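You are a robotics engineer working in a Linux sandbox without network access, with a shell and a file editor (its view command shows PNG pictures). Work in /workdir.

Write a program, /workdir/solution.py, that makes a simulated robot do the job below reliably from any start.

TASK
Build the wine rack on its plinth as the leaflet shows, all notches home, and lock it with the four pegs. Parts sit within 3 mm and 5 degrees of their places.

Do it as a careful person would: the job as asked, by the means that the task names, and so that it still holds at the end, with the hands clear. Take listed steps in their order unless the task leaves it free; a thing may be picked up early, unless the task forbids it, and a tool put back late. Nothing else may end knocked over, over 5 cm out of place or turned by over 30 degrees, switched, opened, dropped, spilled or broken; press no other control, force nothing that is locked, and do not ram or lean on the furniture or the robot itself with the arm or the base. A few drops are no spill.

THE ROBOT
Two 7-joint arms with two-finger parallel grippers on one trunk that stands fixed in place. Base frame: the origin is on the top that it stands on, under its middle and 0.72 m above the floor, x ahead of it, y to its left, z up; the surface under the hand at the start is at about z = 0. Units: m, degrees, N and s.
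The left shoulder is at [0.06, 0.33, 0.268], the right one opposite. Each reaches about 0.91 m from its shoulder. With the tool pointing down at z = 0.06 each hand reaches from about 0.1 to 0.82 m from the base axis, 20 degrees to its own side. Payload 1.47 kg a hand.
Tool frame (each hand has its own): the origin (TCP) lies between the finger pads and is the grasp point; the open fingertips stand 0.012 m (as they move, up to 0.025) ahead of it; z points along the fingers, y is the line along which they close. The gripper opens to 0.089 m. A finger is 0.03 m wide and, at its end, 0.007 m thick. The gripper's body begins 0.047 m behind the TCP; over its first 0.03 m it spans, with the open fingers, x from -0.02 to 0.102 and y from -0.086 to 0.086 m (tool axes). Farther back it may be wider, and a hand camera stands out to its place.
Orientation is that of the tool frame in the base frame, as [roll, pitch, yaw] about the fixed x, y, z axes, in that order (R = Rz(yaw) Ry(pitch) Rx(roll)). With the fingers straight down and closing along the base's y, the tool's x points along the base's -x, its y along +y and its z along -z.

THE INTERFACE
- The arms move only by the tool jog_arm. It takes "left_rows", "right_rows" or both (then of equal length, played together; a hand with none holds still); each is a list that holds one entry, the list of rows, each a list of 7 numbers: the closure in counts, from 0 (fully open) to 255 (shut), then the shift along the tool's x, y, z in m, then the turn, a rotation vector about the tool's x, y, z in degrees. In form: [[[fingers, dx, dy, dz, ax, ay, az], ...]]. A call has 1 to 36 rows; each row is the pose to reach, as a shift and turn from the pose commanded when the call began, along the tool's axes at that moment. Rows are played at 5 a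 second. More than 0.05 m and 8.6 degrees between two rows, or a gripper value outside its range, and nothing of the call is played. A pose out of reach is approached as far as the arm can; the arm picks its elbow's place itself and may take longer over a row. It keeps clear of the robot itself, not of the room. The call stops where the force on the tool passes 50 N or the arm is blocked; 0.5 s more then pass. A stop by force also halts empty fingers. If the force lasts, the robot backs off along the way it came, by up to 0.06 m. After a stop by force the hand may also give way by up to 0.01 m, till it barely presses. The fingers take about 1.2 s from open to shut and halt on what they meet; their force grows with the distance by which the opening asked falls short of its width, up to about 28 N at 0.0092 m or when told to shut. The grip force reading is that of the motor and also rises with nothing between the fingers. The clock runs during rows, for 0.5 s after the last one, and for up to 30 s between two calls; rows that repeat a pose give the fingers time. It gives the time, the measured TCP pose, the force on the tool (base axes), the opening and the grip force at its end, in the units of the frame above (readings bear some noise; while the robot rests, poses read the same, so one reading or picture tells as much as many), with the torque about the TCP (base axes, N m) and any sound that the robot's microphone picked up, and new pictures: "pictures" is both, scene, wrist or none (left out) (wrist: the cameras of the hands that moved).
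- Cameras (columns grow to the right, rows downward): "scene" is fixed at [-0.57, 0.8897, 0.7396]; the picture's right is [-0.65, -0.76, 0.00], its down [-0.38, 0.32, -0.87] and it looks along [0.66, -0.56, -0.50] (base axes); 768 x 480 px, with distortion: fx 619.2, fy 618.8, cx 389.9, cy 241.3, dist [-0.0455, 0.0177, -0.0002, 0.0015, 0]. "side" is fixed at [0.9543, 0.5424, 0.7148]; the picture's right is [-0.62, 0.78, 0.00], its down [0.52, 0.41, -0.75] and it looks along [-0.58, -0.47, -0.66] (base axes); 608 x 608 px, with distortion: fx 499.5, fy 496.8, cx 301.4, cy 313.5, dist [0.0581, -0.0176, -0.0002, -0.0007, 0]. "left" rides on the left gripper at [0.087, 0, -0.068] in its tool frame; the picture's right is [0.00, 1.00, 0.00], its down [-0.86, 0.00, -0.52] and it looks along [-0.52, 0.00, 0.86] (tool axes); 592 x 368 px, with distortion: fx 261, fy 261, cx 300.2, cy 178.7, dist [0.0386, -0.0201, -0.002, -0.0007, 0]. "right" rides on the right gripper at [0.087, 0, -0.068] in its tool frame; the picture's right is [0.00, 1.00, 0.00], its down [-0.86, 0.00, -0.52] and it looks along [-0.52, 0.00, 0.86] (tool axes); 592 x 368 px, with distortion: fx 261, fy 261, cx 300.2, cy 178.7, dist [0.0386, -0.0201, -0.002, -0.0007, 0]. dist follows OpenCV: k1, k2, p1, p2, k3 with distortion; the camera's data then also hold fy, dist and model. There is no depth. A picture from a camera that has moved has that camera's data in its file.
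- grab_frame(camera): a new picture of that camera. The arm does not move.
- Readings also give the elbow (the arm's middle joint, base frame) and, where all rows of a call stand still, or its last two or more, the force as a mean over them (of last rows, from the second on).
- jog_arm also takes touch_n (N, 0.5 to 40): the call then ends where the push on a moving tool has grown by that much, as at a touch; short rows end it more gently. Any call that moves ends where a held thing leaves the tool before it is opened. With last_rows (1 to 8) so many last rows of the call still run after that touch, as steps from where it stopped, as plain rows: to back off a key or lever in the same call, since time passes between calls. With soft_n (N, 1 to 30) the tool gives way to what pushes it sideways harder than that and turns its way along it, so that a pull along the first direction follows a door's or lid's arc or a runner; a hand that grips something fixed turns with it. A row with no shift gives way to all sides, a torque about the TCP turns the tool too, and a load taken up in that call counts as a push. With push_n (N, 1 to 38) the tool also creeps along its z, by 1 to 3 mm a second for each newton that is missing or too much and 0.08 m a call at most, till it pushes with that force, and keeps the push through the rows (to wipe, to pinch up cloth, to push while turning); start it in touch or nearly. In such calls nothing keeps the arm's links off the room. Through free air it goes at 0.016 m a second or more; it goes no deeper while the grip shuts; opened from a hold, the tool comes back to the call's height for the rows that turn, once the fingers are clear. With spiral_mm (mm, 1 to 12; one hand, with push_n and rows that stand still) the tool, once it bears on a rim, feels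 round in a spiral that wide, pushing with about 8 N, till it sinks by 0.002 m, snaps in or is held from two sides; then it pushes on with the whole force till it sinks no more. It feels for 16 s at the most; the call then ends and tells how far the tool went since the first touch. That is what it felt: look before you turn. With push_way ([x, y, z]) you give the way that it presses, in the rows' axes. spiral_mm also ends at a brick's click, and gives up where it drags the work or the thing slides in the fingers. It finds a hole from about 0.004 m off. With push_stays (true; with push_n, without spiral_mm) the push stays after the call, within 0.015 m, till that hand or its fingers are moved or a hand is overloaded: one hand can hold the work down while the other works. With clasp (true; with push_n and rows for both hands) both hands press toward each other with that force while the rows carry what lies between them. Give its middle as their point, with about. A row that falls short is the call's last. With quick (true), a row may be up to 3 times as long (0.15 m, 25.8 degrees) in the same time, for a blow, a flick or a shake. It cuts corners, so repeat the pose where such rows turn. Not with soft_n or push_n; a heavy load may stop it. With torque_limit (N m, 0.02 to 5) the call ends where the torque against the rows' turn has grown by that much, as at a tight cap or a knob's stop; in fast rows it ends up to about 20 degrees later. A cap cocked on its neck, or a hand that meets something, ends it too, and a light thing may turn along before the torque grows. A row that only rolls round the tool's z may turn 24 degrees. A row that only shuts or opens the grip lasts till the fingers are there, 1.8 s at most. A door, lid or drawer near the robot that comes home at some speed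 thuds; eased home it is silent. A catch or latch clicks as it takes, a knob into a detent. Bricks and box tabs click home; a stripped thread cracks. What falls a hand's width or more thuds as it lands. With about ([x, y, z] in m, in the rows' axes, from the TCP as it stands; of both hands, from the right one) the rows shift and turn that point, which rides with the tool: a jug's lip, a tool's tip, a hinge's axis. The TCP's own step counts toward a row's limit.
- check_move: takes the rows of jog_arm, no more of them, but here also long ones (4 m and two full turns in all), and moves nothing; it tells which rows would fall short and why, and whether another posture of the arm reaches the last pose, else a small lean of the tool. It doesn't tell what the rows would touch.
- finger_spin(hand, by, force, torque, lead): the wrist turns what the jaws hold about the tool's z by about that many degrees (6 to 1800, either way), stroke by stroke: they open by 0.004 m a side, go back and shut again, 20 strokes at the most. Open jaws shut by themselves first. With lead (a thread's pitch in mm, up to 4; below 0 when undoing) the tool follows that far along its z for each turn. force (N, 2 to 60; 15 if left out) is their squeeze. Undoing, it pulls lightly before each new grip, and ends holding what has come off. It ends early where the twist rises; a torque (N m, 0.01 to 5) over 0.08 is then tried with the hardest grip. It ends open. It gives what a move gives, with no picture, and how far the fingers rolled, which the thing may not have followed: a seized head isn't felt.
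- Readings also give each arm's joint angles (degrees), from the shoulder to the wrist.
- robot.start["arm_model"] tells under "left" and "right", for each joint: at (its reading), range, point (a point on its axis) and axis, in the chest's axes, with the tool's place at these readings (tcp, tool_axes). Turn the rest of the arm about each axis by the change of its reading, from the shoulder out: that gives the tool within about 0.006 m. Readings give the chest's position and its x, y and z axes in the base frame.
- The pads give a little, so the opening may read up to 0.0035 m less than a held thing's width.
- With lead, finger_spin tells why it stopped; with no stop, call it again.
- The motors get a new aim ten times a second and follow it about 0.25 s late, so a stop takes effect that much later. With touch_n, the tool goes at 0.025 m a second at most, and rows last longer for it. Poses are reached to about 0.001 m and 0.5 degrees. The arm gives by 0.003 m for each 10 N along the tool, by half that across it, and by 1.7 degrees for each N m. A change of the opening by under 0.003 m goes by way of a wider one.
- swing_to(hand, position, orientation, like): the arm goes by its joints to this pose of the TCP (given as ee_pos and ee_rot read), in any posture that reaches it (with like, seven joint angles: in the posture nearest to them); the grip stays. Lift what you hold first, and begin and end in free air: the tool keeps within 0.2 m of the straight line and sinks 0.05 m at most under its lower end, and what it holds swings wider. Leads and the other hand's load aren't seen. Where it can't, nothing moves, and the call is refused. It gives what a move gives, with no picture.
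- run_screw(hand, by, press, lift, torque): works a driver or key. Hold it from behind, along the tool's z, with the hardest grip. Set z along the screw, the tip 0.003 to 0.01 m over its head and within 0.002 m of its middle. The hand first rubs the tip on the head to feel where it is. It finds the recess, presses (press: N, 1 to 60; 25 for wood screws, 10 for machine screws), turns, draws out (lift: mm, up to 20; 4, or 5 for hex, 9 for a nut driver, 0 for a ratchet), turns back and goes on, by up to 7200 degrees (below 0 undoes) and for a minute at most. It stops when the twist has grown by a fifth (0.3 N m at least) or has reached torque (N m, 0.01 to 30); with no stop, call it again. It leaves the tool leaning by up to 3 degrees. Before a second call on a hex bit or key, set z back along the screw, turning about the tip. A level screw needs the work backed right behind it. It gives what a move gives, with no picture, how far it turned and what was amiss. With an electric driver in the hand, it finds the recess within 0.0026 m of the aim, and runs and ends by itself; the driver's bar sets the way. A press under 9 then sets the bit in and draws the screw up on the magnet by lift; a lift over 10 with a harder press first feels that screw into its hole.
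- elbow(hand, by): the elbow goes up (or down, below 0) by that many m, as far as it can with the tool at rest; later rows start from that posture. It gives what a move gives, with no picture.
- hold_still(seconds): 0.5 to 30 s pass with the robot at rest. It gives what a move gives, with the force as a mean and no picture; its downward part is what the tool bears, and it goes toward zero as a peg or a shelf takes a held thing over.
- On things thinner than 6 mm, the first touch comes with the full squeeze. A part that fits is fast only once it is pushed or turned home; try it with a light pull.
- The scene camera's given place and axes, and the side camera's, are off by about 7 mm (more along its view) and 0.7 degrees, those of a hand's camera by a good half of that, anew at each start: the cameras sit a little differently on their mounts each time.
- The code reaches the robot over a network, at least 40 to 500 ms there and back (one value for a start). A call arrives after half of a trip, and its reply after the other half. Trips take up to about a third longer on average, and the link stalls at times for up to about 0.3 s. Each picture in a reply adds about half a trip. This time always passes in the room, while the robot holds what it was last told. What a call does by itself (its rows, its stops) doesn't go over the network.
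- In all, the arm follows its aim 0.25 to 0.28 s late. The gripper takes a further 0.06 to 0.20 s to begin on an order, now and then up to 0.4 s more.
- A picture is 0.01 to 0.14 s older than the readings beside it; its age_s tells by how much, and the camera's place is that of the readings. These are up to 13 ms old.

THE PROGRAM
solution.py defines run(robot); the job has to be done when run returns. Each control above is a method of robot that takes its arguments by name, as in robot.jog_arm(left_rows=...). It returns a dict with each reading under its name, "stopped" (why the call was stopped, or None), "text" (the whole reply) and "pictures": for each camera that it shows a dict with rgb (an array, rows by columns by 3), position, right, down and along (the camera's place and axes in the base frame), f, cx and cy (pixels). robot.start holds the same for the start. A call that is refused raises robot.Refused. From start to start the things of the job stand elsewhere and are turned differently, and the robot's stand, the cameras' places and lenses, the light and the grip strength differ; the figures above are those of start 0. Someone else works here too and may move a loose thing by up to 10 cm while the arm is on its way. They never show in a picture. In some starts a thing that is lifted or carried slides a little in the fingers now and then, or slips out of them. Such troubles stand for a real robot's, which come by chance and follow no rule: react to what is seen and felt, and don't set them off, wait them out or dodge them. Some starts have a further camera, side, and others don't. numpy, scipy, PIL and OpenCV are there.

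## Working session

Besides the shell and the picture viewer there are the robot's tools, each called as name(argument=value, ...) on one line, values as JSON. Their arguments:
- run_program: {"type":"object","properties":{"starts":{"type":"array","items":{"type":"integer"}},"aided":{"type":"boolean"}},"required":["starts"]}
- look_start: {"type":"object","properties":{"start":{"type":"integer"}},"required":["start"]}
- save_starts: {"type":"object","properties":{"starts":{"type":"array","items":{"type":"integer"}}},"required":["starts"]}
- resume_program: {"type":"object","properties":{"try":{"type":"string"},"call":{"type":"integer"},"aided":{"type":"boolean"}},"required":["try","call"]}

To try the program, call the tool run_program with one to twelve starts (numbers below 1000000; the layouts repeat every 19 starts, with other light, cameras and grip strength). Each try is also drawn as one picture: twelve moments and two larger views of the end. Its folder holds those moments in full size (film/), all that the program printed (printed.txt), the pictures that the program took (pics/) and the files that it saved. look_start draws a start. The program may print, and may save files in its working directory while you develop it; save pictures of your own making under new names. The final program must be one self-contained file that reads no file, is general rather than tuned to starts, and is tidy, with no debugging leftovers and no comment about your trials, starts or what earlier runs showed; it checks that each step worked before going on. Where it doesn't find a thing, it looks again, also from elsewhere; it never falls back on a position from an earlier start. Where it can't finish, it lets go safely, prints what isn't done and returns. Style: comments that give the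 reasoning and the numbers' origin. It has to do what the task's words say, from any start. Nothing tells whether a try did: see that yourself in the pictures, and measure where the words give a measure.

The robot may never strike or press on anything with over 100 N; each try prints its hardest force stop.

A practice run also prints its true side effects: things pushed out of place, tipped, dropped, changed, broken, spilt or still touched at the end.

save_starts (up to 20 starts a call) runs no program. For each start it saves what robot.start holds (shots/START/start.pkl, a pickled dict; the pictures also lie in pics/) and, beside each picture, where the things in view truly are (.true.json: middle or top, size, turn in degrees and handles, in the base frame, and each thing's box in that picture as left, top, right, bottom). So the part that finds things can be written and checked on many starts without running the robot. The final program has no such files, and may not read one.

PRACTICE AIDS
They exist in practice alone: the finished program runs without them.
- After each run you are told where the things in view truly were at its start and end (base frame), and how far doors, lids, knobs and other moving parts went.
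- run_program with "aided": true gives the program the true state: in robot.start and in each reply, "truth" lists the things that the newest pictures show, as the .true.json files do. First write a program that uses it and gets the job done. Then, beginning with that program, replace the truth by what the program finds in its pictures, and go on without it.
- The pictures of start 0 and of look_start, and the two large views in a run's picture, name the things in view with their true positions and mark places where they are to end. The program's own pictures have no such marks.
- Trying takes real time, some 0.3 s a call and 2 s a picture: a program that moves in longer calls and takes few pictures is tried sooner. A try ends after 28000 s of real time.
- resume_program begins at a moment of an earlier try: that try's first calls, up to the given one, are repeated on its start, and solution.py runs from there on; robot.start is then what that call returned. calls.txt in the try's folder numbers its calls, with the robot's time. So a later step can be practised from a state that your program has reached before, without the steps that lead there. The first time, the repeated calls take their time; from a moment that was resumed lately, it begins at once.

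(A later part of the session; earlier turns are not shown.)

```bash
cd /workdir && cat src/40_motion.py
```

```text
# ---------------------------------------------------------------- the robot's own shape, as balls (x, y, z, radius)

OPEN = 0.0888
# The camera mast between the arms: foot, bracket and the pole that leans backward.
MAST = np.array([(0, 0, z, r) for z, r in ((0.008, 0.052), (0.034, 0.051), (0.06, 0.04))]
                + [(x, y, 0.09, 0.016) for x in np.arange(-0.009, 0.06, 0.016) for y in (-0.017, 0, 0.017)]
                + [(x, 0, 0.095, 0.04) for x in (-0.1, -0.07, -0.04)]
                + [(-0.26 * (z - 0.12), 0, z, 0.03) for z in np.arange(0.12, 0.8, 0.035)])


def tip_ahead(gap):
    """How far the fingertips stand ahead of the TCP: each swings on a 55 mm link, upright at an 18 mm gap."""
    return math.sqrt(0.055 ** 2 - (gap / 2 - 0.009) ** 2) - 0.0299


def counts_for(gap):
    return float(np.clip(255 * (1 - gap / 0.089), 0, 255))


def finger_boxes(gap):
    """Pads (7 mm thick), their backs (13 mm) and the knuckles, in the tool's frame."""
    tip, g = tip_ahead(gap), gap / 2
    sizes = ((0.016, g, g + 0.007, tip - 0.040, tip), (0.010, g, g + 0.013, tip - 0.040, tip - 0.011),
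             (0.015, g + 0.002, g + 0.018, tip - 0.070, tip - 0.037), (0.009, g + 0.01, g + 0.036, tip - 0.07, tip - 0.046))
    return np.array([[(-x, x), sorted((s * y0, s * y1)), (z0, z1)] for x, y0, y1, z0, z1 in sizes for s in (-1, 1)])


@functools.lru_cache(256)
def hand_balls(gap):
    tip, g = tip_ahead(gap), gap / 2
    balls = [(0.092, 0, -0.083, 0.024), (0.06, 0, -0.105, 0.014), (-0.045, 0, -0.09, 0.023), (-0.045, 0, -0.11, 0.023)]
    for s in (-1, 1):
        balls += [(x, s * (g + 0.0035), tip - back, 0.0035) for x in (-0.012, -0.004, 0.004, 0.012)
                  for back in (0.0035, 0.011, 0.02, 0.03)]
        balls += [(x, s * (g + 0.006), tip - back, 0.0015) for x in (-0.014, 0.014) for back in (0.0012, 0.009, 0.018)]
        balls += [(x, s * (g + 0.007), tip - back, 0.0065) for x in (-0.004, 0.004) for back in (0.016, 0.026, 0.036)]
        balls += [(x, s * (g + 0.0115), tip - back, 0.002) for x in (-0.0085, 0.0085) for back in (0.0125, 0.021)]
        balls += [(x, s * (g + 0.010), tip - back, 0.010) for x in (-0.006, 0.006) for back in (0.047, 0.06)]
        balls += [(0, s * (g + 0.026), tip - 0.058, 0.011), (0, s * (0.042 + 0.6 * g), -0.045, 0.018)]
        balls += [(x, s * y, -0.062, 0.018) for x in (-0.013, 0.013) for y in (0.013, 0.039)]
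        balls += [(0, s * 0.021, z, 0.037) for z in (-0.095, -0.135)]
    return np.array(balls)


def arm_balls(arm):
    """Balls on the links at zero, and the link of each. The joint housings bulge to one side by up to 0.13 m.

    The rows are for the right arm. The left one is its mirror image, as the way of its first axis shows."""
    shoulder, elbow, wrist = arm.points[[1, 3, 5]]
    rows = [(0, shoulder, 0, (-0.005, 0.07), 0, 0.056), (1, shoulder, 0, (0, 0.072), 0.065, 0.053),
            (1, shoulder, 0, (0, 0.072), 0.13, 0.053), (1, shoulder, 0, (0,), 0.185, 0.050),
            (2, shoulder, 0.015, (0,), 0.24, 0.050), (2, elbow, 0, (0.01, -0.04, -0.085), 0, 0.055),
            (3, elbow, -0.045, (0, -0.075), 0.045, 0.055), (3, elbow, -0.0775, (0, -0.04), 0.095, 0.052),
            (4, wrist, 0, (0,), -0.18, 0.046), (4, wrist, 0, (-0.01,), -0.125, 0.046),
            (4, wrist, 0, (-0.045,), -0.065, 0.047), (4, wrist, 0, (0, -0.055), 0, 0.047),
            (5, wrist, -0.04, (0,), 0, 0.046), (5, wrist, -0.076, (0,), -0.01, 0.05),
            (5, wrist, -0.076, (0,), 0.04, 0.045), (5, wrist, -0.076, (0,), 0.085, 0.05)]
    side = arm.axes[0, 2]
    balls = np.array([(link, *(origin + (x, side * y, z)), r) for link, origin, x, ys, z, r in rows for y in ys])
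    return balls[:, 1:], balls[:, 0].astype(int)


def column_balls(arm):
    """A shoulder and the column under it, with its flange and the plugs behind it."""
    x, y, _ = arm.shoulder
    return np.array([(x, y, z, 0.052) for z in np.arange(0.02, 0.24, 0.035)] + [(x - 0.07, y, 0.02, 0.03), (*arm.shoulder, 0.07)]
                    + [(x + 0.052 * math.cos(a), y + 0.052 * math.sin(a), 0, 0.013) for a in np.arange(0, 6.2, 0.35)])


def between_balls(centres, radii, balls):
    """Least gap of each set of balls (n, m, 3) from fixed balls."""
    square = (centres ** 2).sum(-1)[..., None] + (balls[:, :3] ** 2).sum(-1) - 2 * centres @ balls[:, :3].T
    return (np.sqrt(np.maximum(square, 0)) - radii[:, None] - balls[:, 3]).min((1, 2))


class Trouble(Exception):
    """A step did not work; the text says what was seen or felt."""


class Blocked(Trouble):
    """An arm did not get to where it was to go; all else is as it was."""


class Mover:
    """Moves the arms through a room of known bodies without touching them."""

    ROOM = 0.022  # kept free on the way: the balls' fit, the bodies' places and the arm's lag are each good to 7 mm

    def __init__(self, robot):
        self.robot, self.last = robot, robot.start
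        chest = pose(robot.start["chest position"], np.round(robot.start["chest axes"]).T)
        self.arms = {h: Arm(robot.start["arm_model"][h], chest) for h in HANDS}
        self.arm_balls = {h: arm_balls(self.arms[h]) for h in HANDS}
        columns = {h: column_balls(self.arms[h]) for h in HANDS}
        self.trunk = np.vstack([MAST, *columns.values()])
        # The robot itself stops a hand about 27 mm short of either column. Only an arm's own links may come nearer.
        self.fixed = {h: np.vstack([MAST, columns[h], columns[other(h)] + (0, 0, 0, 0.027)]) for h in HANDS}
        self.barred = np.vstack(list(self.fixed.values()))
        self.counts = {h: counts_for(self.gap(h)) for h in HANDS}
        self.held = {h: None for h in HANDS}  # (body, its pose in the tool's frame)
        self.bodies, self.lost = [], []  # a lost thing keeps the pose where it was last known
        self.shunned = []  # (hand, posture) that were planned for and did not work out
        self.random = np.random.default_rng(0)

    # ---- readings

    def tool(self, hand):
        rotation = Rotation.from_euler("xyz", self.last[hand + "_ee_rot"], degrees=True).as_matrix()
        return pose(self.last[hand + "_ee_pos"], rotation)

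    def joints(self, hand):
        return np.array(self.last[hand + "_joint angles"], float)

    def gap(self, hand):
        return float(self.last[hand + "_finger_gap"])

    def force(self, hand):
        return np.array(self.last[hand + "_wrist_force"], float)

    def torque(self, hand):
        return np.array(self.last[hand + "_ft_torque"], float)

    def record(self, reply):
        """Keeps a call's readings, and breaks off the step if they show that a load is gone."""
        self.last = reply
        for hand, load in self.held.items():
            if load and (self.gap(hand) < 0.004 or "%s hand): the held thing left" % hand in (reply["stopped"] or "")):
                load[0].pose, self.held[hand] = self.tool(hand) @ load[1], None
                self.lose(load[0])
                raise Trouble("the %s slipped out of the %s hand" % (load[0], hand))

    def lose(self, body):
        self.bodies.remove(body)
        self.lost.append(body)

    @contextlib.contextmanager
    def attempt(self, hand, posture):
        """Sees to it that a posture which leads to trouble is not planned for again."""
        try:
            yield
        except Trouble:
            self.shunned.append((hand, posture))
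            raise

    # ---- clearance

    def balls(self, hand, postures, gap=None, load=None):
        """Centres (n, m, 3) and radii of an arm's balls, with the hand and its load; and how many are the arm's."""
        links = self.arms[hand].links(postures)
        on_arm, link = self.arm_balls[hand]
        on_tool = hand_balls(self.gap(hand) if gap is None else gap)
        if load is not None:
            carried = load[0].shape.balls
            on_tool = np.vstack([on_tool, np.c_[apply(load[1], carried[:, :3]), carried[:, 3]]])
        tools = links[:, 6] @ self.arms[hand].tool
        centres = [np.einsum("nmij,mj->nmi", links[:, link, :3, :3], on_arm[:, :3]) + links[..., :3, 3][:, link],
                   apply_all(tools, on_tool[:, :3])]
        return np.concatenate(centres, 1), np.r_[on_arm[:, 3], on_tool[:, 3]], len(on_arm)

    def balls_now(self, hand):
        centres, radii, _ = self.balls(hand, self.joints(hand), load=self.held[hand])
        return np.c_[centres[0], radii]

    def gaps(self, centres, radii, skip=()):
        """The least gap of each set of balls (n, m, 3) from the bodies that are in neither hand; 40 mm at most."""
        least = np.full(len(centres), 0.04)
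        low, high = centres.min((0, 1)), centres.max((0, 1))
        middle, span = (low + high) / 2, np.linalg.norm(high - low) / 2 + radii.max() + 0.04
        for body in self.bodies:
            if body in skip or any(h and body is h[0] for h in self.held.values()):
                continue
            where, shape = body.pose, body.shape
            local = (middle - where[:3, 3]) @ where[:3, :3]
            if np.maximum(shape.low - local, local - shape.high).max() < span:
                local = (centres - where[:3, 3]) @ where[:3, :3]
                which, ball = np.nonzero(np.maximum(shape.low - local, local - shape.high).max(-1) < radii + 0.04)
                np.minimum.at(least, which, shape.distance(local[which, ball]) - radii[ball])
        return least

    def clearance(self, hand, postures, gap=None, load=None, skip=(), idle=False, grow=1.0):
        """For each posture the least gap to the bodies, the robot's fixed parts and, with `idle`, the other arm."""
        centres, radii, on_arm = self.balls(hand, postures, gap, load)
        link = self.arm_balls[hand][1]
        least = self.gaps(centres, radii * grow, (*skip, load and load[0]))
        if load:  # it gets 15 mm more room underneath, since it may slide down in the fingers
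            carried = slice(-len(load[0].shape.balls), None)
            least = np.minimum(least, self.gaps(centres[:, carried] - 0.025 * Z, radii[carried], (*skip, load[0])) + 0.01)
        outer = np.r_[link >= 2, np.ones(len(radii) - on_arm, bool)]
        least = np.minimum(least, between_balls(centres[:, outer], radii[outer] * grow, self.fixed[hand]))
        for own in np.flatnonzero(link <= 1):  # the hand and its load against the arm's own shoulder and upper arm
            gaps = np.linalg.norm(centres[:, on_arm:] - centres[:, own, None], axis=-1) - radii[on_arm:] - radii[own]
            least = np.minimum(least, gaps.min(1))
        if idle:  # 8 mm more, since the robot refuses a way that its own check finds too near
            least = np.minimum(least, between_balls(centres, radii, self.balls_now(other(hand))) - 0.008)
        return least

    # ---- ways by the joints

    @staticmethod
    def steps(a, b):
        """Postures from a to b, about 20 mm apart at the hand."""
        count = int(abs(b - a) @ (0.6, 0.6, 0.5, 0.5, 0.3, 0.3, 0.2) / 1.5) + 2
        return np.linspace(a, b, count)

    def route(self, hand, start, goal, load=None, idle=False):
        """Postures by which to get from one to another with straight joint moves, or None.

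        The direct way is tried first, then ever wider detours."""
        gaps = functools.partial(self.clearance, hand, load=load, idle=idle)
        ends = gaps(np.array([start, goal]))
        if ends[1] < 0:
            return None
        nodes, known = [start, goal], {}
        floors = [min(self.ROOM, end - 0.002) for end in ends]  # a tight end may be left, but not made tighter

        def free(i, j):
            if (i, j) not in known:
                way = self.steps(nodes[i], nodes[j])
                along = np.minimum(np.arange(len(way)) / 5, 1)
                need = self.ROOM - np.maximum((self.ROOM - floors[i]) * (1 - along), (self.ROOM - floors[j]) * (1 - along[::-1]))
                quarters = [k for k in (2, 0, 1, 3) if k < len(way)]
                known[i, j] = known[j, i] = all((gaps(way[k::4]) >= need[k::4]).all() for k in quarters)
            return known[i, j]

        for extra in self._detours(hand, start, goal):
            if len(extra):
                nodes += list(extra[gaps(extra) >= self.ROOM])
                floors += [self.ROOM] * (len(nodes) - len(floors))
            for _ in range(40):
                path = self._shortest(np.array(nodes), known)
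                if path is None:
                    break
                if all(free(i, j) for i, j in zip(path, path[1:])):
                    return [nodes[i] for i in path]
        return None

    def _detours(self, hand, start, goal):
        """Sets of postures over the way between two others: none, then raised ones, drawn-in ones and random ones.

        In this order a load stays as low as it can, and over the bench, which matters should it fall."""
        arm, way = self.arms[hand], np.linspace(start, goal, 4)
        yield []
        for rises in ((0.06, 0.12), (0.19, 0.28, 0.37)):
            raised = [arm.posture(shift(z=rise) @ tool, q) for q, tool in zip(way, arm.forward(way)) for rise in rises]
            yield np.array([q for q in raised if q is not None])
        bends = (-10, 90), (-25, 115), (-45, 135), (10, 60)
        for scattered in (False, True, True):
            extra = [[q[0], lean, 0, bend, q[4] * (not scattered), 180 - lean - bend, q[6]]
                     for q in np.linspace(start, goal, 3) for lean, bend in bends]
            if scattered:
                extra = np.array(extra * 2) + self.random.normal(size=(24, 7)) * (25, 12, 0, 12, 10, 20, 50)
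            extra = np.clip(extra, arm.limits[:, 0] + 8, arm.limits[:, 1] - 8)
            extra[:, 5] = np.clip(extra[:, 5], 30, 135)
            yield extra

    @staticmethod
    def _shortest(nodes, known):
        """The shortest chain from node 0 to node 1 over links that are not known to be blocked."""
        cost = np.linalg.norm((nodes[:, None] - nodes) * (1, 1, 1, 1, 0.5, 0.5, 0.3), axis=-1) + 15
        for (i, j), free in known.items():
            if not free:
                cost[i, j] = np.inf
        total, before = np.r_[0, np.full(len(nodes) - 1, np.inf)], np.zeros(len(nodes), int)
        for _ in range(5):
            reach = total[:, None] + cost
            better = reach.min(0) < total
            total[better], before[better] = reach.min(0)[better], reach.argmin(0)[better]
        if not np.isfinite(total[1]):
            return None
        path = [1]
        while path[-1]:
            path.append(before[path[-1]])
        return path[::-1]

    def retire(self, hand, balls):
        """Takes an arm to a drawn-in or raised posture that is well clear of some balls, on its own side if it can."""
        self.withdraw(hand)
        now, load = self.joints(hand), self.held[hand]
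        # With the upper arm upright, the first and third joint would share an axis and the robot could trade them.
        bends = [(-40, 125), (-20, 110), (-55, 120), (12, 110), (-25, 75), (12, 70)] + [(-30, 50), (12, 45)] * (load is None)
        rests = np.array([(q1, lean, 0, bend, 0, min(180 - lean - bend, 130), np.clip(now[6], -100, 100))
                          for q1 in range(-110, 71, 20) for lean, bend in bends], float)
        rests = rests[self.clearance(hand, rests, load=load, idle=True) > 0.025]
        centres, radii, _ = self.balls(hand, rests, load=load)
        shoulder = (self.arm_balls[hand][1] < 2).sum()  # this can only turn, so it is judged apart from the rest
        room = np.minimum(between_balls(centres[:, :shoulder], radii[:shoulder], balls), 0.05)
        room += np.minimum(between_balls(centres[:, shoulder:], radii[shoulder:], balls), 0.16)
        rests = rests[np.argsort(abs(rests - now).sum(1) / 4000 + np.maximum(rests[:, 0], 0) / 2000 - room)]
        for rest in rests[np.sort(np.unique(rests[:, 0], return_index=True)[1])][:6]:  # the best for each heading
            way = self.route(hand, now, rest, load, idle=True)
            if way is not None:
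                return self.follow(hand, way)
        return None

    def clear_way(self, hand, goal, then, sight):
        """A route to a posture, with the other arm taken off it, off the postures `then` and off the balls `sight`."""
        load, idle = self.held[hand], other(hand)
        way = self.route(hand, self.joints(hand), goal, load)
        if way is None:
            return None
        postures = np.vstack([goal, *then] + [self.steps(a, b)[::2] for a, b in zip(way, way[1:])])
        centres, radii, _ = self.balls(hand, postures, load=load)
        big = radii > 0.006
        swept = np.c_[centres[:, big].reshape(-1, 3), np.tile(radii[big], len(centres))]
        swept = swept[np.unique(np.round(swept / 0.025), axis=0, return_index=True)[1]]  # one ball to a 25 mm cell
        swept = np.vstack([swept, *sight])
        if between_balls(*self.balls(idle, self.joints(idle), load=self.held[idle])[:2], swept)[0] < 0.06:
            self.retire(idle, swept)
        room = between_balls(centres, radii, self.balls_now(idle))
        if room[:len(then) + 1].min() < 0.012:
            return None
        return way if room.min() > 0.03 else self.route(hand, self.joints(hand), goal, load, idle=True)

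    def go(self, hand, goal, then=(), sight=(), yields=True):
        """Takes an arm to a posture. If the other arm `yields`, it makes way for that and the postures in `then`."""
        self.withdraw(hand)
        if yields:
            way = self.clear_way(hand, goal, then, sight)
            if way is None:  # this arm may be what hems the other in, or be in a corner itself
                self.retire(hand, self.balls_now(other(hand)))
                way = self.clear_way(hand, goal, then, sight)
        else:
            way = self.route(hand, self.joints(hand), goal, self.held[hand], idle=True)
        if way is None:
            self.shunned.append((hand, goal))
            raise Blocked("no free way for the %s arm" % hand)
        self.follow(hand, way)

    def withdraw(self, hand):
        """A hand that is close to things first leaves them in a straight line: along the fingers, or a load upward."""
        load, tool = self.held[hand], self.tool(hand)
        best, way = self.clearance(hand, self.joints(hand), load=load)[0] + 0.002, None
        directions = [Z, unit(Z - tool[:3, 2])] if load else [-tool[:3, 2], unit(Z - tool[:3, 2]), Z]
        for distance, direction in itertools.product((0.04, 0.08), directions):
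            if best > 0.014:
                break
            postures = self.line_postures(hand, [shift(*(direction * distance * s)) @ tool for s in (0.3, 0.6, 1)], self.joints(hand))
            gaps = [-1] if postures is None else self.clearance(hand, postures, load=load)
            if gaps[-1] > best and min(gaps) > min(best, 0.003) - 0.003:
                best, way = gaps[-1], direction * distance
        if way is not None:
            self.slide(hand, way, pace=0.015)

    def follow(self, hand, way):
        for a, b in zip(way, way[1:]):
            self._swing(hand, a, b)

    def _swing(self, hand, a, b):
        """One straight joint move, in hops. From afar the robot's solver may miss the posture that is asked for and
        take another, the more so the straighter the wrist is. A hop of a few degrees that it refuses is jogged."""
        if abs(a - b).max() < 0.3:
            return
        way = np.linspace(a, b, 9)
        tools = self.arms[hand].forward(way)
        arc, turned = tools[:, :3, 3], sum(apart(s, t)[1] for s, t in zip(tools, tools[1:]))
        bulge = np.linalg.norm(arc - np.linspace(arc[0], arc[-1], 9), axis=1).max()
        short = max(turned, abs(a - b).max()) < np.clip(1.6 * min(a[5], b[5]), 30, 95)
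        if short and bulge < 0.12 and arc[:, 2].min() > arc[[0, -1], 2].min() - 0.03:  # well inside swing_to's bounds
            angles = Rotation.from_matrix(tools[-1, :3, :3]).as_euler("xyz", degrees=True)
            try:
                self.record(self.robot.swing_to(hand=hand, position=arc[-1].tolist(), orientation=angles.tolist(), like=b.tolist()))
                self.note("   hop", hand, a.round(), b.round(), (self.joints(hand) - b).round())
            except self.robot.Refused:
                self.note("  refused", a, b)
                short = abs(a - b).max() < 12
                if short:
                    self.line(hand, tools[-1])
            if short:
                if self.last["stopped"] or abs(self.joints(hand) - b).max() > 35:
                    self.shunned.append((hand, b))
                    raise Blocked("the %s arm did not get to its posture: %s" % (hand, self.last["stopped"]))
                return
        self._swing(hand, a, way[4])
        self._swing(hand, way[4], b)

    # ---- straight moves of the tool

    def line_postures(self, hand, tools, near=None):
        """Postures that follow tool poses without a jump, or None."""
        out = []
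        for tool in tools:
            q = self.arms[hand].posture(tool, out[-1] if out else near)
            if q is None or (out and abs(q - out[-1]).max() > 45):
                return None
            out.append(q)
        return np.array(out)

    def jog(self, hand, changes, **options):
        """Plays changes of the tool's pose (twists from where the call begins). Returns why it ended early, or None."""
        rows = [[self.counts[hand], *v[:3].tolist(), *np.degrees(v[3:]).tolist()] for v in changes]
        self.record(self.robot.jog_arm(**{hand + "_rows": [rows]}, **options))
        return self.last["stopped"] or ("out of reach" if "out of reach" in self.last["text"] else None)

    def step(self, hand, change=np.eye(4), gap=None, pace=0.03, rest=0, **options):
        """Moves the tool straight by a change of pose in its own axes, `pace` metres to a row."""
        if gap is not None:
            self.counts[hand] = counts_for(gap)
        v = untwist(change)
        count = min(36 - rest, max(1, math.ceil(max(np.linalg.norm(v[:3]) / pace, np.linalg.norm(v[3:]) / math.radians(6)))))
        return self.jog(hand, [v * min(i, count) / count for i in range(1, count + rest + 1)], **options)

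    def line(self, hand, target, **options):
        """The same, to a pose. Counting from the measured pose takes out the arm's own lasting error."""
        return self.step(hand, inverse(self.tool(hand)) @ target, **options)

    def slide(self, hand, way, **options):
        """The same, by a shift in the base's axes."""
        return self.line(hand, shift(*way) @ self.tool(hand), **options)

    def creep(self, hand, target, away, distances, **options):
        """Nears a pose in stages, from the direction `away`.

        Each move ends about 0.5 mm off at random, on top of a lasting error. So each stage corrects by ever less
        of what the one before has shown, which comes to the mean of them all."""
        planned = None
        for number, distance in enumerate(distances, 1):
            start = self.tool(hand) if planned is None else blend(planned, self.tool(hand), 1 / number)
            planned = shift(*(away * distance)) @ target
            stopped = self.step(hand, inverse(start) @ planned, **options)
            if stopped:
                return stopped
        return None
```

```bash
cd /workdir && cat src/70_plan.py
```

```text
# ---------------------------------------------------------------- how to take a thing and where to put it

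# `before` and `after` are the tool's pose in the thing's frame before and after the fingers have shut: a thing that
# is gripped askew turns into line with the pads. `gap` is the opening to come with, `width` that on the thing.
Grip = collections.namedtuple("Grip", "cost before after gap width")
Pick = collections.namedtuple("Pick", "hand body grip approach back lift rise")
Put = collections.namedtuple("Put", "target postures gap")

PAD = 0.015  # half a finger's width
# How high over a part's lower side the fingertips stay: over the table, and for a runner over its 7 mm groove.
TIP_HEIGHT = {RAIL: 0.005, RUNNER: 0.010, BAR: 0.007, PANEL: 0.073}


def top_at(shape, x):
    return shape.boxes[abs(shape.boxes[:, 0].mean(1) - x) <= np.ptp(shape.boxes[:, 0], axis=1) / 2, 2, 1].max()


@functools.lru_cache(None)
def board_grips(shape, raised):
    """Grips from above on a standing part, the best first.

    Pitch, along the part, lengthens the reach for nothing. Roll does so too, but tips the part toward the hand,
    for which there is little room between the lugs of a holder (`raised`)."""
    places = {0: 0, 0.0445: 1.5, 0.0891: 3, 0.125: 7} if shape is RAIL else {0: 0, 0.016: 0.7, 0.032: 2, 0.048: 6}
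    rolls = (0,) if shape is PANEL else (0, 6, 12) if raised else (0, 10, 18, 26, 34)
    grips = []
    for x, roll, pitch, flip, gap in itertools.product(
            {s * x for x in places for s in (-1, 1)}, {s * r for r in rolls for s in (-1, 1)},
            (0, 12, 24, 36, 48, -12, -24, -36), (0, 180), (0.030, 0.023, 0.019)):
        top, opening = top_at(shape, x), gap + 0.02 * abs(sind(roll))
        tips = max(TIP_HEIGHT[shape], top - 0.033, 0.003 + (opening / 2 + 0.007) * abs(sind(roll))) + PAD * abs(sind(pitch))
        if top - tips < 0.011:
            continue
        pivot = flat(x, 0, (top + tips) / 2, flip)
        hold = shift(z=(tips - top) / 2) @ DOWN @ turn(Y, pitch) @ shift(z=-tip_ahead(THICK))
        cost = places[abs(x)] + (abs(pitch) / 18) ** 1.5 + (pitch < 0) + abs(roll) / 3 + ((0.030 - gap) / 0.006) ** 2
        grips.append(Grip(cost + 0.15 / (top - tips) * 0.2, pivot @ turn(X, roll) @ hold, pivot @ hold, opening, THICK))
    return sorted(grips, key=lambda grip: grip.cost)


@functools.lru_cache(None)
def odd_grips(shape):
    """Grips for when the usual ones find no room: on a part that leans or lies, or beside the partition."""
    half, height, grips = shape.high[0], shape.high[2], []
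    lug = half - (RAIL_SPAN if shape is RAIL else SIDE_SPAN) - NOTCH_WIDTH / 2

    def add(cost, point, inward, closing, width, spare, depth, pitches, aside=0.0, rolls=(0,)):
        """The fingers come `inward` at a point of the surface, till their lowest corner is at `depth`."""
        frame = pose(point, np.c_[np.cross(closing, inward), closing, inward]) @ shift(z=depth / 2)
        for pitch, roll, flip in itertools.product(pitches, rolls, (0, 180)):
            hold = shift(aside, 0, depth / 2 - PAD * abs(sind(pitch))) @ turn(Y, pitch) @ flat(0, 0, -tip_ahead(width), flip)
            grips.append(Grip(cost + abs(pitch) / 12 + abs(roll) / 4 + 0.05 / depth, frame @ turn(X, roll) @ hold, frame @ hold,
                              width + spare + 0.014 * abs(sind(roll)), width))

    for end, face in itertools.product((-1, 1), repeat=2):
        edge, inward = height * (face > 0), -face * Z
        for x in end * np.array((0, 0.0445, 0.0891, 0.132, 0.164) if shape is RAIL else (0, 0.022, 0.044, 0.078))[int(end < 0):]:
            top, lever = top_at(shape, x), 60 * abs(x)
            for depth, spare in itertools.product((0.026, 0.016, 0.009), (0.014, 0.006)):  # across the thickness
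                add(12 + lever + 0.03 / spare, (x, 0, top * (face > 0)), inward, Y, THICK, spare, depth, (0, 20, -20, 40, -40))
            if shape is not PANEL and abs(x) < half - 0.035:  # across the height; a pad's edges meet a scallop 3 mm up
                top += 0.003 * (top < height)
                for spare in (0.016, 0.008):
                    add(18 + abs(lever - 3) + 0.03 / spare, (x, face * THICK / 2, top / 2), -face * Y, Z, top, spare, 0.011,
                        (0, 15, -15, 30, -30), rolls=(0, 15, -15))
        for depth in (0.026, 0.012):  # across the thickness, from an end
            add(24, (end * half, 0, height / 2 + face * max(height / 2 - 0.02, 0)), -end * X, Y, THICK, 0.01, depth, (0, 30, -30))
        if shape.distance(np.array([end * (half - lug - 0.005), 0, edge]) + 0.005 * inward) > 0:
            # A finger goes into a notch, and the two pinch the lug between that and the part's end.
            x = end * (half - lug / 2)
            for aside, pitch in itertools.product((0, 0.011, -0.011), (0, 15, -15, 30, -30)):
                add(26 + 200 * abs(aside), (x, 0, edge), inward, X, lug, 0.0055, 0.0088 + 0.006 * abs(sind(pitch)), [pitch], aside)
            for side, pitch in itertools.product((-1, 1), (0, 18, -10)):
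                add(28, (x, side * THICK / 2, edge), -side * Y, face * side * -X, lug, 0.0055, 0.0105, [pitch],
                    0.0062 + 0.01 * max(sind(pitch), 0))
    return grips


def peg_grips(peg):
    """Grips across a peg's head.

    The lowest corner of the pads goes up to 6.5 mm below the head's middle, which is 9 mm over the table, and the
    head into the middle of the pads' width at that height. For the sake of reach or room the pads may close askew,
    on the head's two rims. That is firm enough to carry the peg to a better place."""
    axis, head = peg.pose[:3, 2], apply(peg.pose, 0.006 * Z)
    lying, heading, to_peg = axis[2] < 0.6, math.degrees(math.atan2(axis[1], axis[0])), inverse(peg.pose)
    grips = []
    for yaw, roll in itertools.product(range(0, 360, 12), (0, 7, -7, 13, -13) if lying else (0, 12, -12, 24, -24)):
        frame = flat(*head, heading + yaw) @ turn(X, roll) @ DOWN
        skew = abs(math.degrees(math.asin(frame[:3, 1] @ axis)))
        if skew > (50 if lying else 6):
            continue
        for pitch, gap in itertools.product((0, 12, 24, 36, 48, -12, -24), (0.034, 0.027)):
            deepest = min(0.0065, 0.007 - lying * (gap / 2 + 0.007) * abs(sind(roll)))
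            for depth in (deepest, deepest - 0.0025):
                if depth > 0.002:
                    inward = min(depth / math.tan(2 * math.radians(max(abs(pitch), 1))), PAD)
                    side = np.sign(pitch)
                    tool = frame @ shift(-side * inward, 0, depth) @ turn(Y, pitch) @ shift(side * PAD, 0, -tip_ahead(0.018))
                    cost = (abs(pitch) / 15) ** 1.5 + abs(roll) / 7 + (skew > 6) * (9 + skew / 6) + 2 * (gap < 0.03)
                    grips.append(Grip(cost + 0.02 / depth - 3, to_peg @ tool, to_peg @ tool, gap, 2 * PEG_RADIUS))
    return grips


def odd_peg_grips(peg):
    """Grips with any bit of the pads' ends, to fetch a peg that has rolled against something: on the head's rims,
    on the shaft, or on the head's two faces, over the shaft. The pads' lowest corner stays 2 mm over the table."""
    axis, to_peg, grips = peg.pose[:3, 2], inverse(peg.pose), []
    heading = math.degrees(math.atan2(axis[1], axis[0]))
    holds = ((0.006, 0, 2 * PEG_RADIUS, 0, 46), (-0.02, 0, 0.007, 0, 46), (-0.033, 0, 0.007, 0, 46), (0.007, 0.0065, PEG_HEAD, 59, 90))
    for (along, over, width, least, most), yaw in itertools.product(holds, range(0, 360, 15)):
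        frame, tip = flat(*apply(peg.pose, along * Z) + over * Z, heading + yaw) @ DOWN, tip_ahead(width)
        if least <= abs(math.degrees(math.asin(frame[:3, 1] @ axis))) <= most:
            for pitch, aside in itertools.product((0, 15, 30, 42, 54, -15, -24, -32), (0, 0.006, -0.006, 0.013, -0.013)):
                tool = frame @ turn(Y, pitch) @ shift(aside)
                depth = min((apply(tool, [-PAD * X, PAD * X])[:, 2].min() - 0.002) / cosd(pitch), 0.002 if over else 0.006)
                tool = to_peg @ tool @ shift(z=depth - tip)
                if depth > 0.0008 and (along > 0 or head_beside_pads(tool) > 0.012):
                    grips.append(Grip(abs(pitch) / 15 + 300 * abs(aside) + 0.008 / depth, tool, tool, width + 0.01, width))
    return grips


def head_beside_pads(hold):
    """How far the middle of a peg's head lies beyond the edges of the pads, for the tool's pose in the peg's frame."""
    x, _, z = apply(inverse(hold), 0.006 * Z)
    return max(abs(x) - PAD, z - tip_ahead(0.018))


def grips_for(body):
    """The usual grips for a thing as it lies or stands, the best first."""
    grips = peg_grips(body) if body.shape is PEG else board_grips(body.shape, body.pose[2, 3] > 0.0045)
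    if body.shape is RUNNER or tumbled(body):
        grips = [grip for grip in grips + odd_grips(body.shape) if body.pose[2, :3] @ grip.before[:3, 2] < -0.3]
    return sorted(grips, key=lambda grip: grip.cost)


def by_lug(shape, in_hand):
    """Whether the fingers close along a part rather than across it."""
    return shape is not PEG and abs(in_hand[1, 0]) > 0.7


def firm(shape, hold):
    """Whether a hold (the tool's pose in the thing's frame) will do for building in, and not just for carrying."""
    if shape is PEG:
        return abs(hold[2, 1]) < sind(8) and head_beside_pads(hold) < 0.003
    # From farther out, the arm's half degree moves a rail's far notch by over 2 mm. A lug bears only the lightest part.
    return from_above(shape, hold) and abs(hold[0, 3]) < 0.11 and (shape is RUNNER or abs(hold[1, 1]) > 0.7)


def from_above(shape, hold):
    """Whether the hand is over a thing when that is put down as it should rest."""
    return (laid(shape, stance(shape), inverse(hold)) @ hold)[2, 2] < -0.55


def tumbled(body):
    """Whether a part does something other than stand on the table or in a holder."""
    return body.shape in LAYERS and (body.pose[2, 2] < cosd(6) or body.pose[2, 3] > 0.014)


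# `slot` is a part's pose in the plinth's frame. It first meets its seat `entry` above that and is let go at `release`.
Place = collections.namedtuple("Place", "number layer shape slot entry release")


def rack_places():
    """All places in the leaflet's order. Each joint takes up the depth of two notches."""
    places, z = [], GROOVE_FLOOR
    for layer, shape in enumerate(LAYERS):
        slots = [flat(0, s * SIDE_SPAN, z, 0) if shape is RAIL else flat(s * RAIL_SPAN, 0, z, 90) for s in (-1, 1)]
        places += [(layer, shape, slot, 2 * NOTCH_DEPTH if layer else PLINTH_TOP - z, 0.0) for slot in slots]
        z += shape.high[2] - 2 * NOTCH_DEPTH
    # A peg is let go 16 mm short of home, when it is through the bar and the pads are still clear of that.
    places += [(len(LAYERS), PEG, slot @ shift(s * SIDE_SPAN, 0, BAR.high[2]), PEG_SHAFT, 0.016) for slot in slots for s in (-1, 1)]
    return [Place(number, *place) for number, place in enumerate(places)]


PLACES = rack_places()
PEG_TURNS = np.array([turn(Z, angle) for angle in range(0, 360, 3)])
HOVER = 0.028  # over the first touch: the room kept on the way, and a little more


def stance(shape):
    """How a thing rests on the table: a part stands, a peg lies on the rim of its head and on its tip."""
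    return shift(z=0.0089) @ turn(Y, 82.5) if shape is PEG else np.eye(4)


class Planner(Watcher):
    """Finds grips and postures for taking a thing and putting it somewhere."""

    def __init__(self, robot):
        super().__init__(robot)
        self.caught = {}  # parts that held on when lifted, and the end by which they did

    def snug(self, hand, tools, gap, near=None, skip=()):
        """Postures for tool poses close to things, or None if the arm doesn't reach or the hand doesn't fit.

        All balls are grown by about a quarter, which leaves 1 mm at the pads and 14 mm at the arm."""
        balls, arm = hand_balls(gap), self.arms[hand]
        wrists = apply_all(tools, -arm.length * Z[None])[:, 0]
        if np.linalg.norm(wrists - arm.shoulder, axis=1).max() > 0.72:  # 0.645 of arm and 0.076 of the wrist's crank
            return None
        centres, radii = apply_all(tools, balls[:, :3]), balls[:, 3] * 1.27
        if self.gaps(centres, radii, skip).min() < 0 or between_balls(centres, radii, self.barred).min() < 0:
            return None
        for first in sorted(arm.postures(tools[0]), key=lambda q: abs(q[4]) if near is None else abs(q - near).sum())[:2]:
            postures = self.line_postures(hand, tools, first)
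            if postures is None or any(h == hand and abs(postures - q).max(1).min() < 12 for h, q in self.shunned):
                continue
            if self.clearance(hand, postures, gap, skip=skip, grow=1.27).min() >= 0:
                return postures
        return None

    def plan_pick(self, hand, body, grip):
        """Comes in along the fingers, and lifts till the thing is clear of its neighbours."""
        at, load = body.pose @ grip.before, (body, inverse(grip.after))
        if self.snug(hand, [at], grip.gap) is None:
            return None
        for back in (0.075, 0.11, 0.15):
            approach = self.snug(hand, [at @ shift(z=-d) for d in np.linspace(0, back, round(back / 0.018) + 1)], grip.gap)
            if approach is None:
                return None
            if self.clearance(hand, approach[-1], grip.gap)[0] > 0.02:
                break
        else:
            return None
        outline = apply(body.pose, body.shape.balls[:, :3])
        tops = [apply(b.pose, box_corners(b.shape.boxes))[..., 2].max() for b in self.bodies
                if b is not body and b.base is None and b.shape in KIT and b.shape is not LEAFLET and b.distance(outline).min() < 0.05]
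        height = max([0.02] + tops) + 0.035 - outline[:, 2].min()
        around = [body] + [b for b in self.all(BLOCK) if body.shape is PEG]  # a peg may stand in a hole of the block
        inward = unit((self.arms[hand].shoulder - at[:3, 3]) * (1, 1, 0))
        for rise in (height * Z, height * Z + 0.02 * inward, height * Z - 0.02 * inward, 0.6 * height * Z,
                     0.01 * Z - back * at[:3, 2]):
            tools = [shift(*(rise * share)) @ at for share in np.linspace(0, 1, 6)]
            lift = self.snug(hand, tools[1:], grip.width, approach[0], [body])
            if lift is None:
                continue
            carried = self.gaps(apply_all([t @ load[1] for t in tools[1:]], body.shape.balls[:, :3]), body.shape.balls[:, 3], around)
            if carried.min() > -0.003 and self.clearance(hand, lift[-1], grip.width, load)[0] > 0.015:
                return Pick(hand, body, grip, approach[::-1], back, lift, rise)
        return None

    def plan_put(self, hand, load, target, above, near=None):
        """Comes straight down from `above`, opens and leaves along the fingers."""
        body, in_hand = load
        at, lug = target @ inverse(in_hand), by_lug(body.shape, in_hand)
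        width = 0.018 if lug or body.shape is PEG else THICK
        down = self.snug(hand, [shift(z=z) @ at for z in (0, above / 2, above)], width, near, [body])
        if down is None or self.clearance(hand, down[-1], width, load)[0] < 0.008:
            return None
        for gap in (width + 0.006,) if lug else (width + 0.016, width + 0.008):
            away = self.snug(hand, [at @ shift(z=-d) for d in (0, 0.03, 0.06)], gap, down[0], [body])
            if away is not None:
                return Put(target, np.vstack([down[::-1], away]), gap)
        return None

    def puts(self, hand, load, targets, above):
        """The puts at several places, or turns of one, those with the least contorted arm first."""
        options = [(self.arms[hand].posture(shift(z=above) @ target @ inverse(load[1])), target) for target in targets]
        options = sorted((option for option in options if option[0] is not None), key=lambda option: strain(option[0]))
        return filter(None, (self.plan_put(hand, load, target, above) for _, target in options))

    def best_put(self, hand, load, targets, above):
        return next(self.puts(hand, load, targets, above), None)

    def picks(self, bodies, grips_of=grips_for):
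        """All ways to take one of some things, the best grips first. With under 5 mm to spare, a grip costs more."""
        options = []
        for body in bodies:
            grips = grips_of(body)
            balls = np.array([hand_balls(grip.gap) for grip in grips])
            balls, tools = balls[:, balls[0, :, 3] < 0.008], body.pose @ [grip.before for grip in grips]  # the fingers
            centres = balls[..., :3] @ tools[:, :3, :3].transpose(0, 2, 1) + tools[:, None, :3, 3]
            for grip, room in zip(grips, self.gaps(centres, balls[0, :, 3], (body, self.bench))):
                cost = grip.cost + 1500 * max(0.005 - room, 0)
                if body in self.caught:  # pulled from anywhere but over the catch, it would only tilt and jam harder
                    cost += 200 * abs(grip.after[0, 3] - apply(inverse(body.pose), self.caught[body])[0])
                options += [(hand, body, grip._replace(cost=cost)) for hand in HANDS if room > 0]
        return sorted(options, key=lambda option: option[2].cost)

    def plan_move(self, bodies, targets, above):
        """The easiest pick of one of the things with which one of the targets can be reached, or None."""
        puts, found, worst = {}, [], np.inf
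        for hand, body, grip in self.picks([body for body in bodies if body not in self.caught]):
            if grip.cost > worst or len(found) > 7:
                break
            key = hand, grip.after.round(4).tobytes()
            pick = puts.get(key, True) and firm(body.shape, grip.after) and self.plan_pick(hand, body, grip)
            if pick and key not in puts:
                puts[key] = self.best_put(hand, (body, inverse(grip.after)), targets, above)
            if pick and puts[key]:
                found.append((grip.cost + strain(pick.approach[-1]) + strain(puts[key].postures[0]), pick))
                worst = min(worst, found[-1][0] - 0.5)
        return min(found, key=lambda item: item[0])[1] if found else None

    def spots(self, body, near):
        """Free places on the table for a thing to wait, the handiest first. Each is a list of its turns there."""
        grid = apply(self.bench.pose, [(x, y, 0) for x in np.arange(-0.6, 0.61, 0.04) for y in np.arange(-0.32, 0.33, 0.04)])
        reach = np.array([np.linalg.norm((grid - arm.shoulder)[:, :2], axis=1) for arm in self.arms.values()])
        awkward = np.maximum(abs(reach - 0.46) - 0.14, 0)  # from 0.32 to 0.60 m a hand can take any turn
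        merit = awkward.min(0) + 0.3 * awkward.max(0) + 0.05 * np.linalg.norm(grid - near, axis=1)
        from_rack = self.plinth.distance(grid + 0.01 * Z)
        merit += np.maximum(0.16 - from_rack, 0)  # the finished rack is as tall as the hand and wrist are long
        if body.shape is PEG:  # it may roll in a circle 0.13 m wide, and no hand can get it from beside the partition
            merit += np.maximum(abs(apply(inverse(self.bench.pose), grid))[:, :2] - (0.5, 0.2), 0).sum(1) * 2
        balls, taken = body.shape.balls, []
        for point in grid[np.argsort(merit)]:
            if all(np.linalg.norm(point - other_point) > 0.06 for other_point in taken):
                turns = [flat(*point[:2], 0, yaw) @ stance(body.shape) for yaw in range(0, 360, 30)]
                centres = apply_all(turns, balls[:, :3])
                free = self.gaps(centres, balls[:, 3], (body, self.bench)) > 0.03
                free &= between_balls(centres, balls[:, 3], self.barred) > 0.05
                free &= (abs(apply(inverse(self.bench.pose), centres)[..., :2]) < (0.61, 0.35)).all((1, 2))
                if free.any():
                    taken.append(point)
                    yield [where for where, ok in zip(turns, free) if ok]

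    def plan_wait(self, body, holds, useful):
        """One of some holds (hand, pose in it), a pose on the table that passes the test `useful`, and the put there."""
        for turns in itertools.islice(self.spots(body, body.middle), 25):
            tests = 0
            for where in turns:
                for hand, in_hand in holds:
                    put = self.plan_put(hand, (body, in_hand), laid(body.shape, where, in_hand), 0.06)
                    if put and strain(put.postures[0]) < 2.5:
                        if useful(where):
                            return hand, in_hand, where, put
                        tests += 1
                        break
                if tests > 2:
                    break
        return None

    def plan_handover(self, hand, load):
        """Where in the air the other hand can take a part from this one by a usual grip, or None.

        Gives the postures with which this hand then backs off, the other's grip, and its postures on the way in."""
        body, taker, hold = load[0], other(hand), inverse(load[1])
        giving, taking = hand_balls(0.04), hand_balls(0.03)
        giving, options = np.c_[apply(hold, giving[:, :3]), giving[:, 3]], []
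        for grip in board_grips(body.shape, False):
            if grip.gap == 0.03 and firm(body.shape, grip.after):
                centres = apply_all([grip.after @ shift(z=-d) for d in (0, 0.04)], taking[:, :3])
                tips, rest = (between_balls(centres[:, part], taking[part, 3], giving).min() for part in (taking[:, 3] < 0.01, taking[:, 3] >= 0.01))
                if tips > 0.015 and rest > 0.035:
                    options.append((grip.cost - 100 * min(rest, 0.07), grip))
        # Low down and off the rack, so that nothing comes to harm should the part fall.
        points = np.array(list(itertools.product((0.3, 0.38, 0.46, 0.54), (0, 0.1, -0.1, 0.2, -0.2), (0.1, 0.17, 0.25, 0.33, 0.42))))
        points = points[(abs(apply(inverse(self.bench.pose), points)[:, :2]) < (0.55, 0.3)).all(1)]
        merit = points[:, 2] + 0.3 * abs(points[:, 1]) + np.maximum(0.15 - self.plinth.distance(points * (1, 1, 0)), 0)
        for point in points[np.argsort(merit)]:
            for _, grip in sorted(options, key=lambda option: option[0])[:6]:
                tilts = [turn(X, tilt) for tilt in range(0, 360, 15)]
                tilt = min(tilts, key=lambda t: max((t @ hold)[2, 2], (t @ grip.after)[2, 2]))  # both hands point down
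                for yaw in range(0, 360, 30):
                    where = flat(*point, yaw) @ tilt @ shift(*-(hold + grip.after)[:3, 3] / 2)
                    out = self.snug(hand, [where @ hold @ shift(z=-d) for d in (0, 0.045, 0.09)], 0.04, skip=[body])
                    if out is None or strain(out[0]) > 2 or self.clearance(hand, out[0], 0.04, load)[0] < 0.025:
                        continue
                    back = self.snug(taker, [where @ grip.after @ shift(z=-d) for d in (0, 0.045, 0.09)], grip.gap, skip=[body])
                    if back is None or strain(back[0]) > 2 or self.clearance(taker, back, grip.gap, skip=[body]).min() < 0.025:
                        continue
                    (mine, radii, on_arm), (theirs, _, _) = self.balls(hand, out, 0.04), self.balls(taker, back, 0.04)
                    pairs = ((mine, theirs[0]), (theirs, mine[0]))
                    if all(between_balls(a[:, :on_arm], radii[:on_arm], np.c_[b, radii]).min() > 0.05 for a, b in pairs):
                        return out, grip, back[::-1]
        return None


def laid(shape, where, in_hand):
    """The pose in which a thing is let go to rest at `where`: 2 mm higher, or as much as keeps the pads off the table.

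    A peg may be turned about its axis at will, so that turn is taken with which it falls least from an upright hand."""
    if shape is not PEG:
        return shift(z=0.002) @ where
    targets = where @ PEG_TURNS
    tools = targets @ inverse(in_hand)
    lowest = apply_all(tools, box_corners(finger_boxes(0.034)[:2]).reshape(-1, 3))[..., 2].min(1)
    falls = np.maximum(0.003 - lowest, 0.002)
    best = np.argmin(falls + 0.03 * tools[:, 2, 2])
    return shift(z=min(falls[best], 0.015)) @ targets[best]


def strain(q):
    """How awkward a posture is: elbow stretched or folded, forearm rolled, wrist straight, last joint near its end."""
    return max(45 - q[3], q[3] - 150, 0) / 10 + abs(q[4]) / 90 + max(35 - abs(q[5]), 0) / 15 + max(abs(q[6]) - 140, 0) / 20
```

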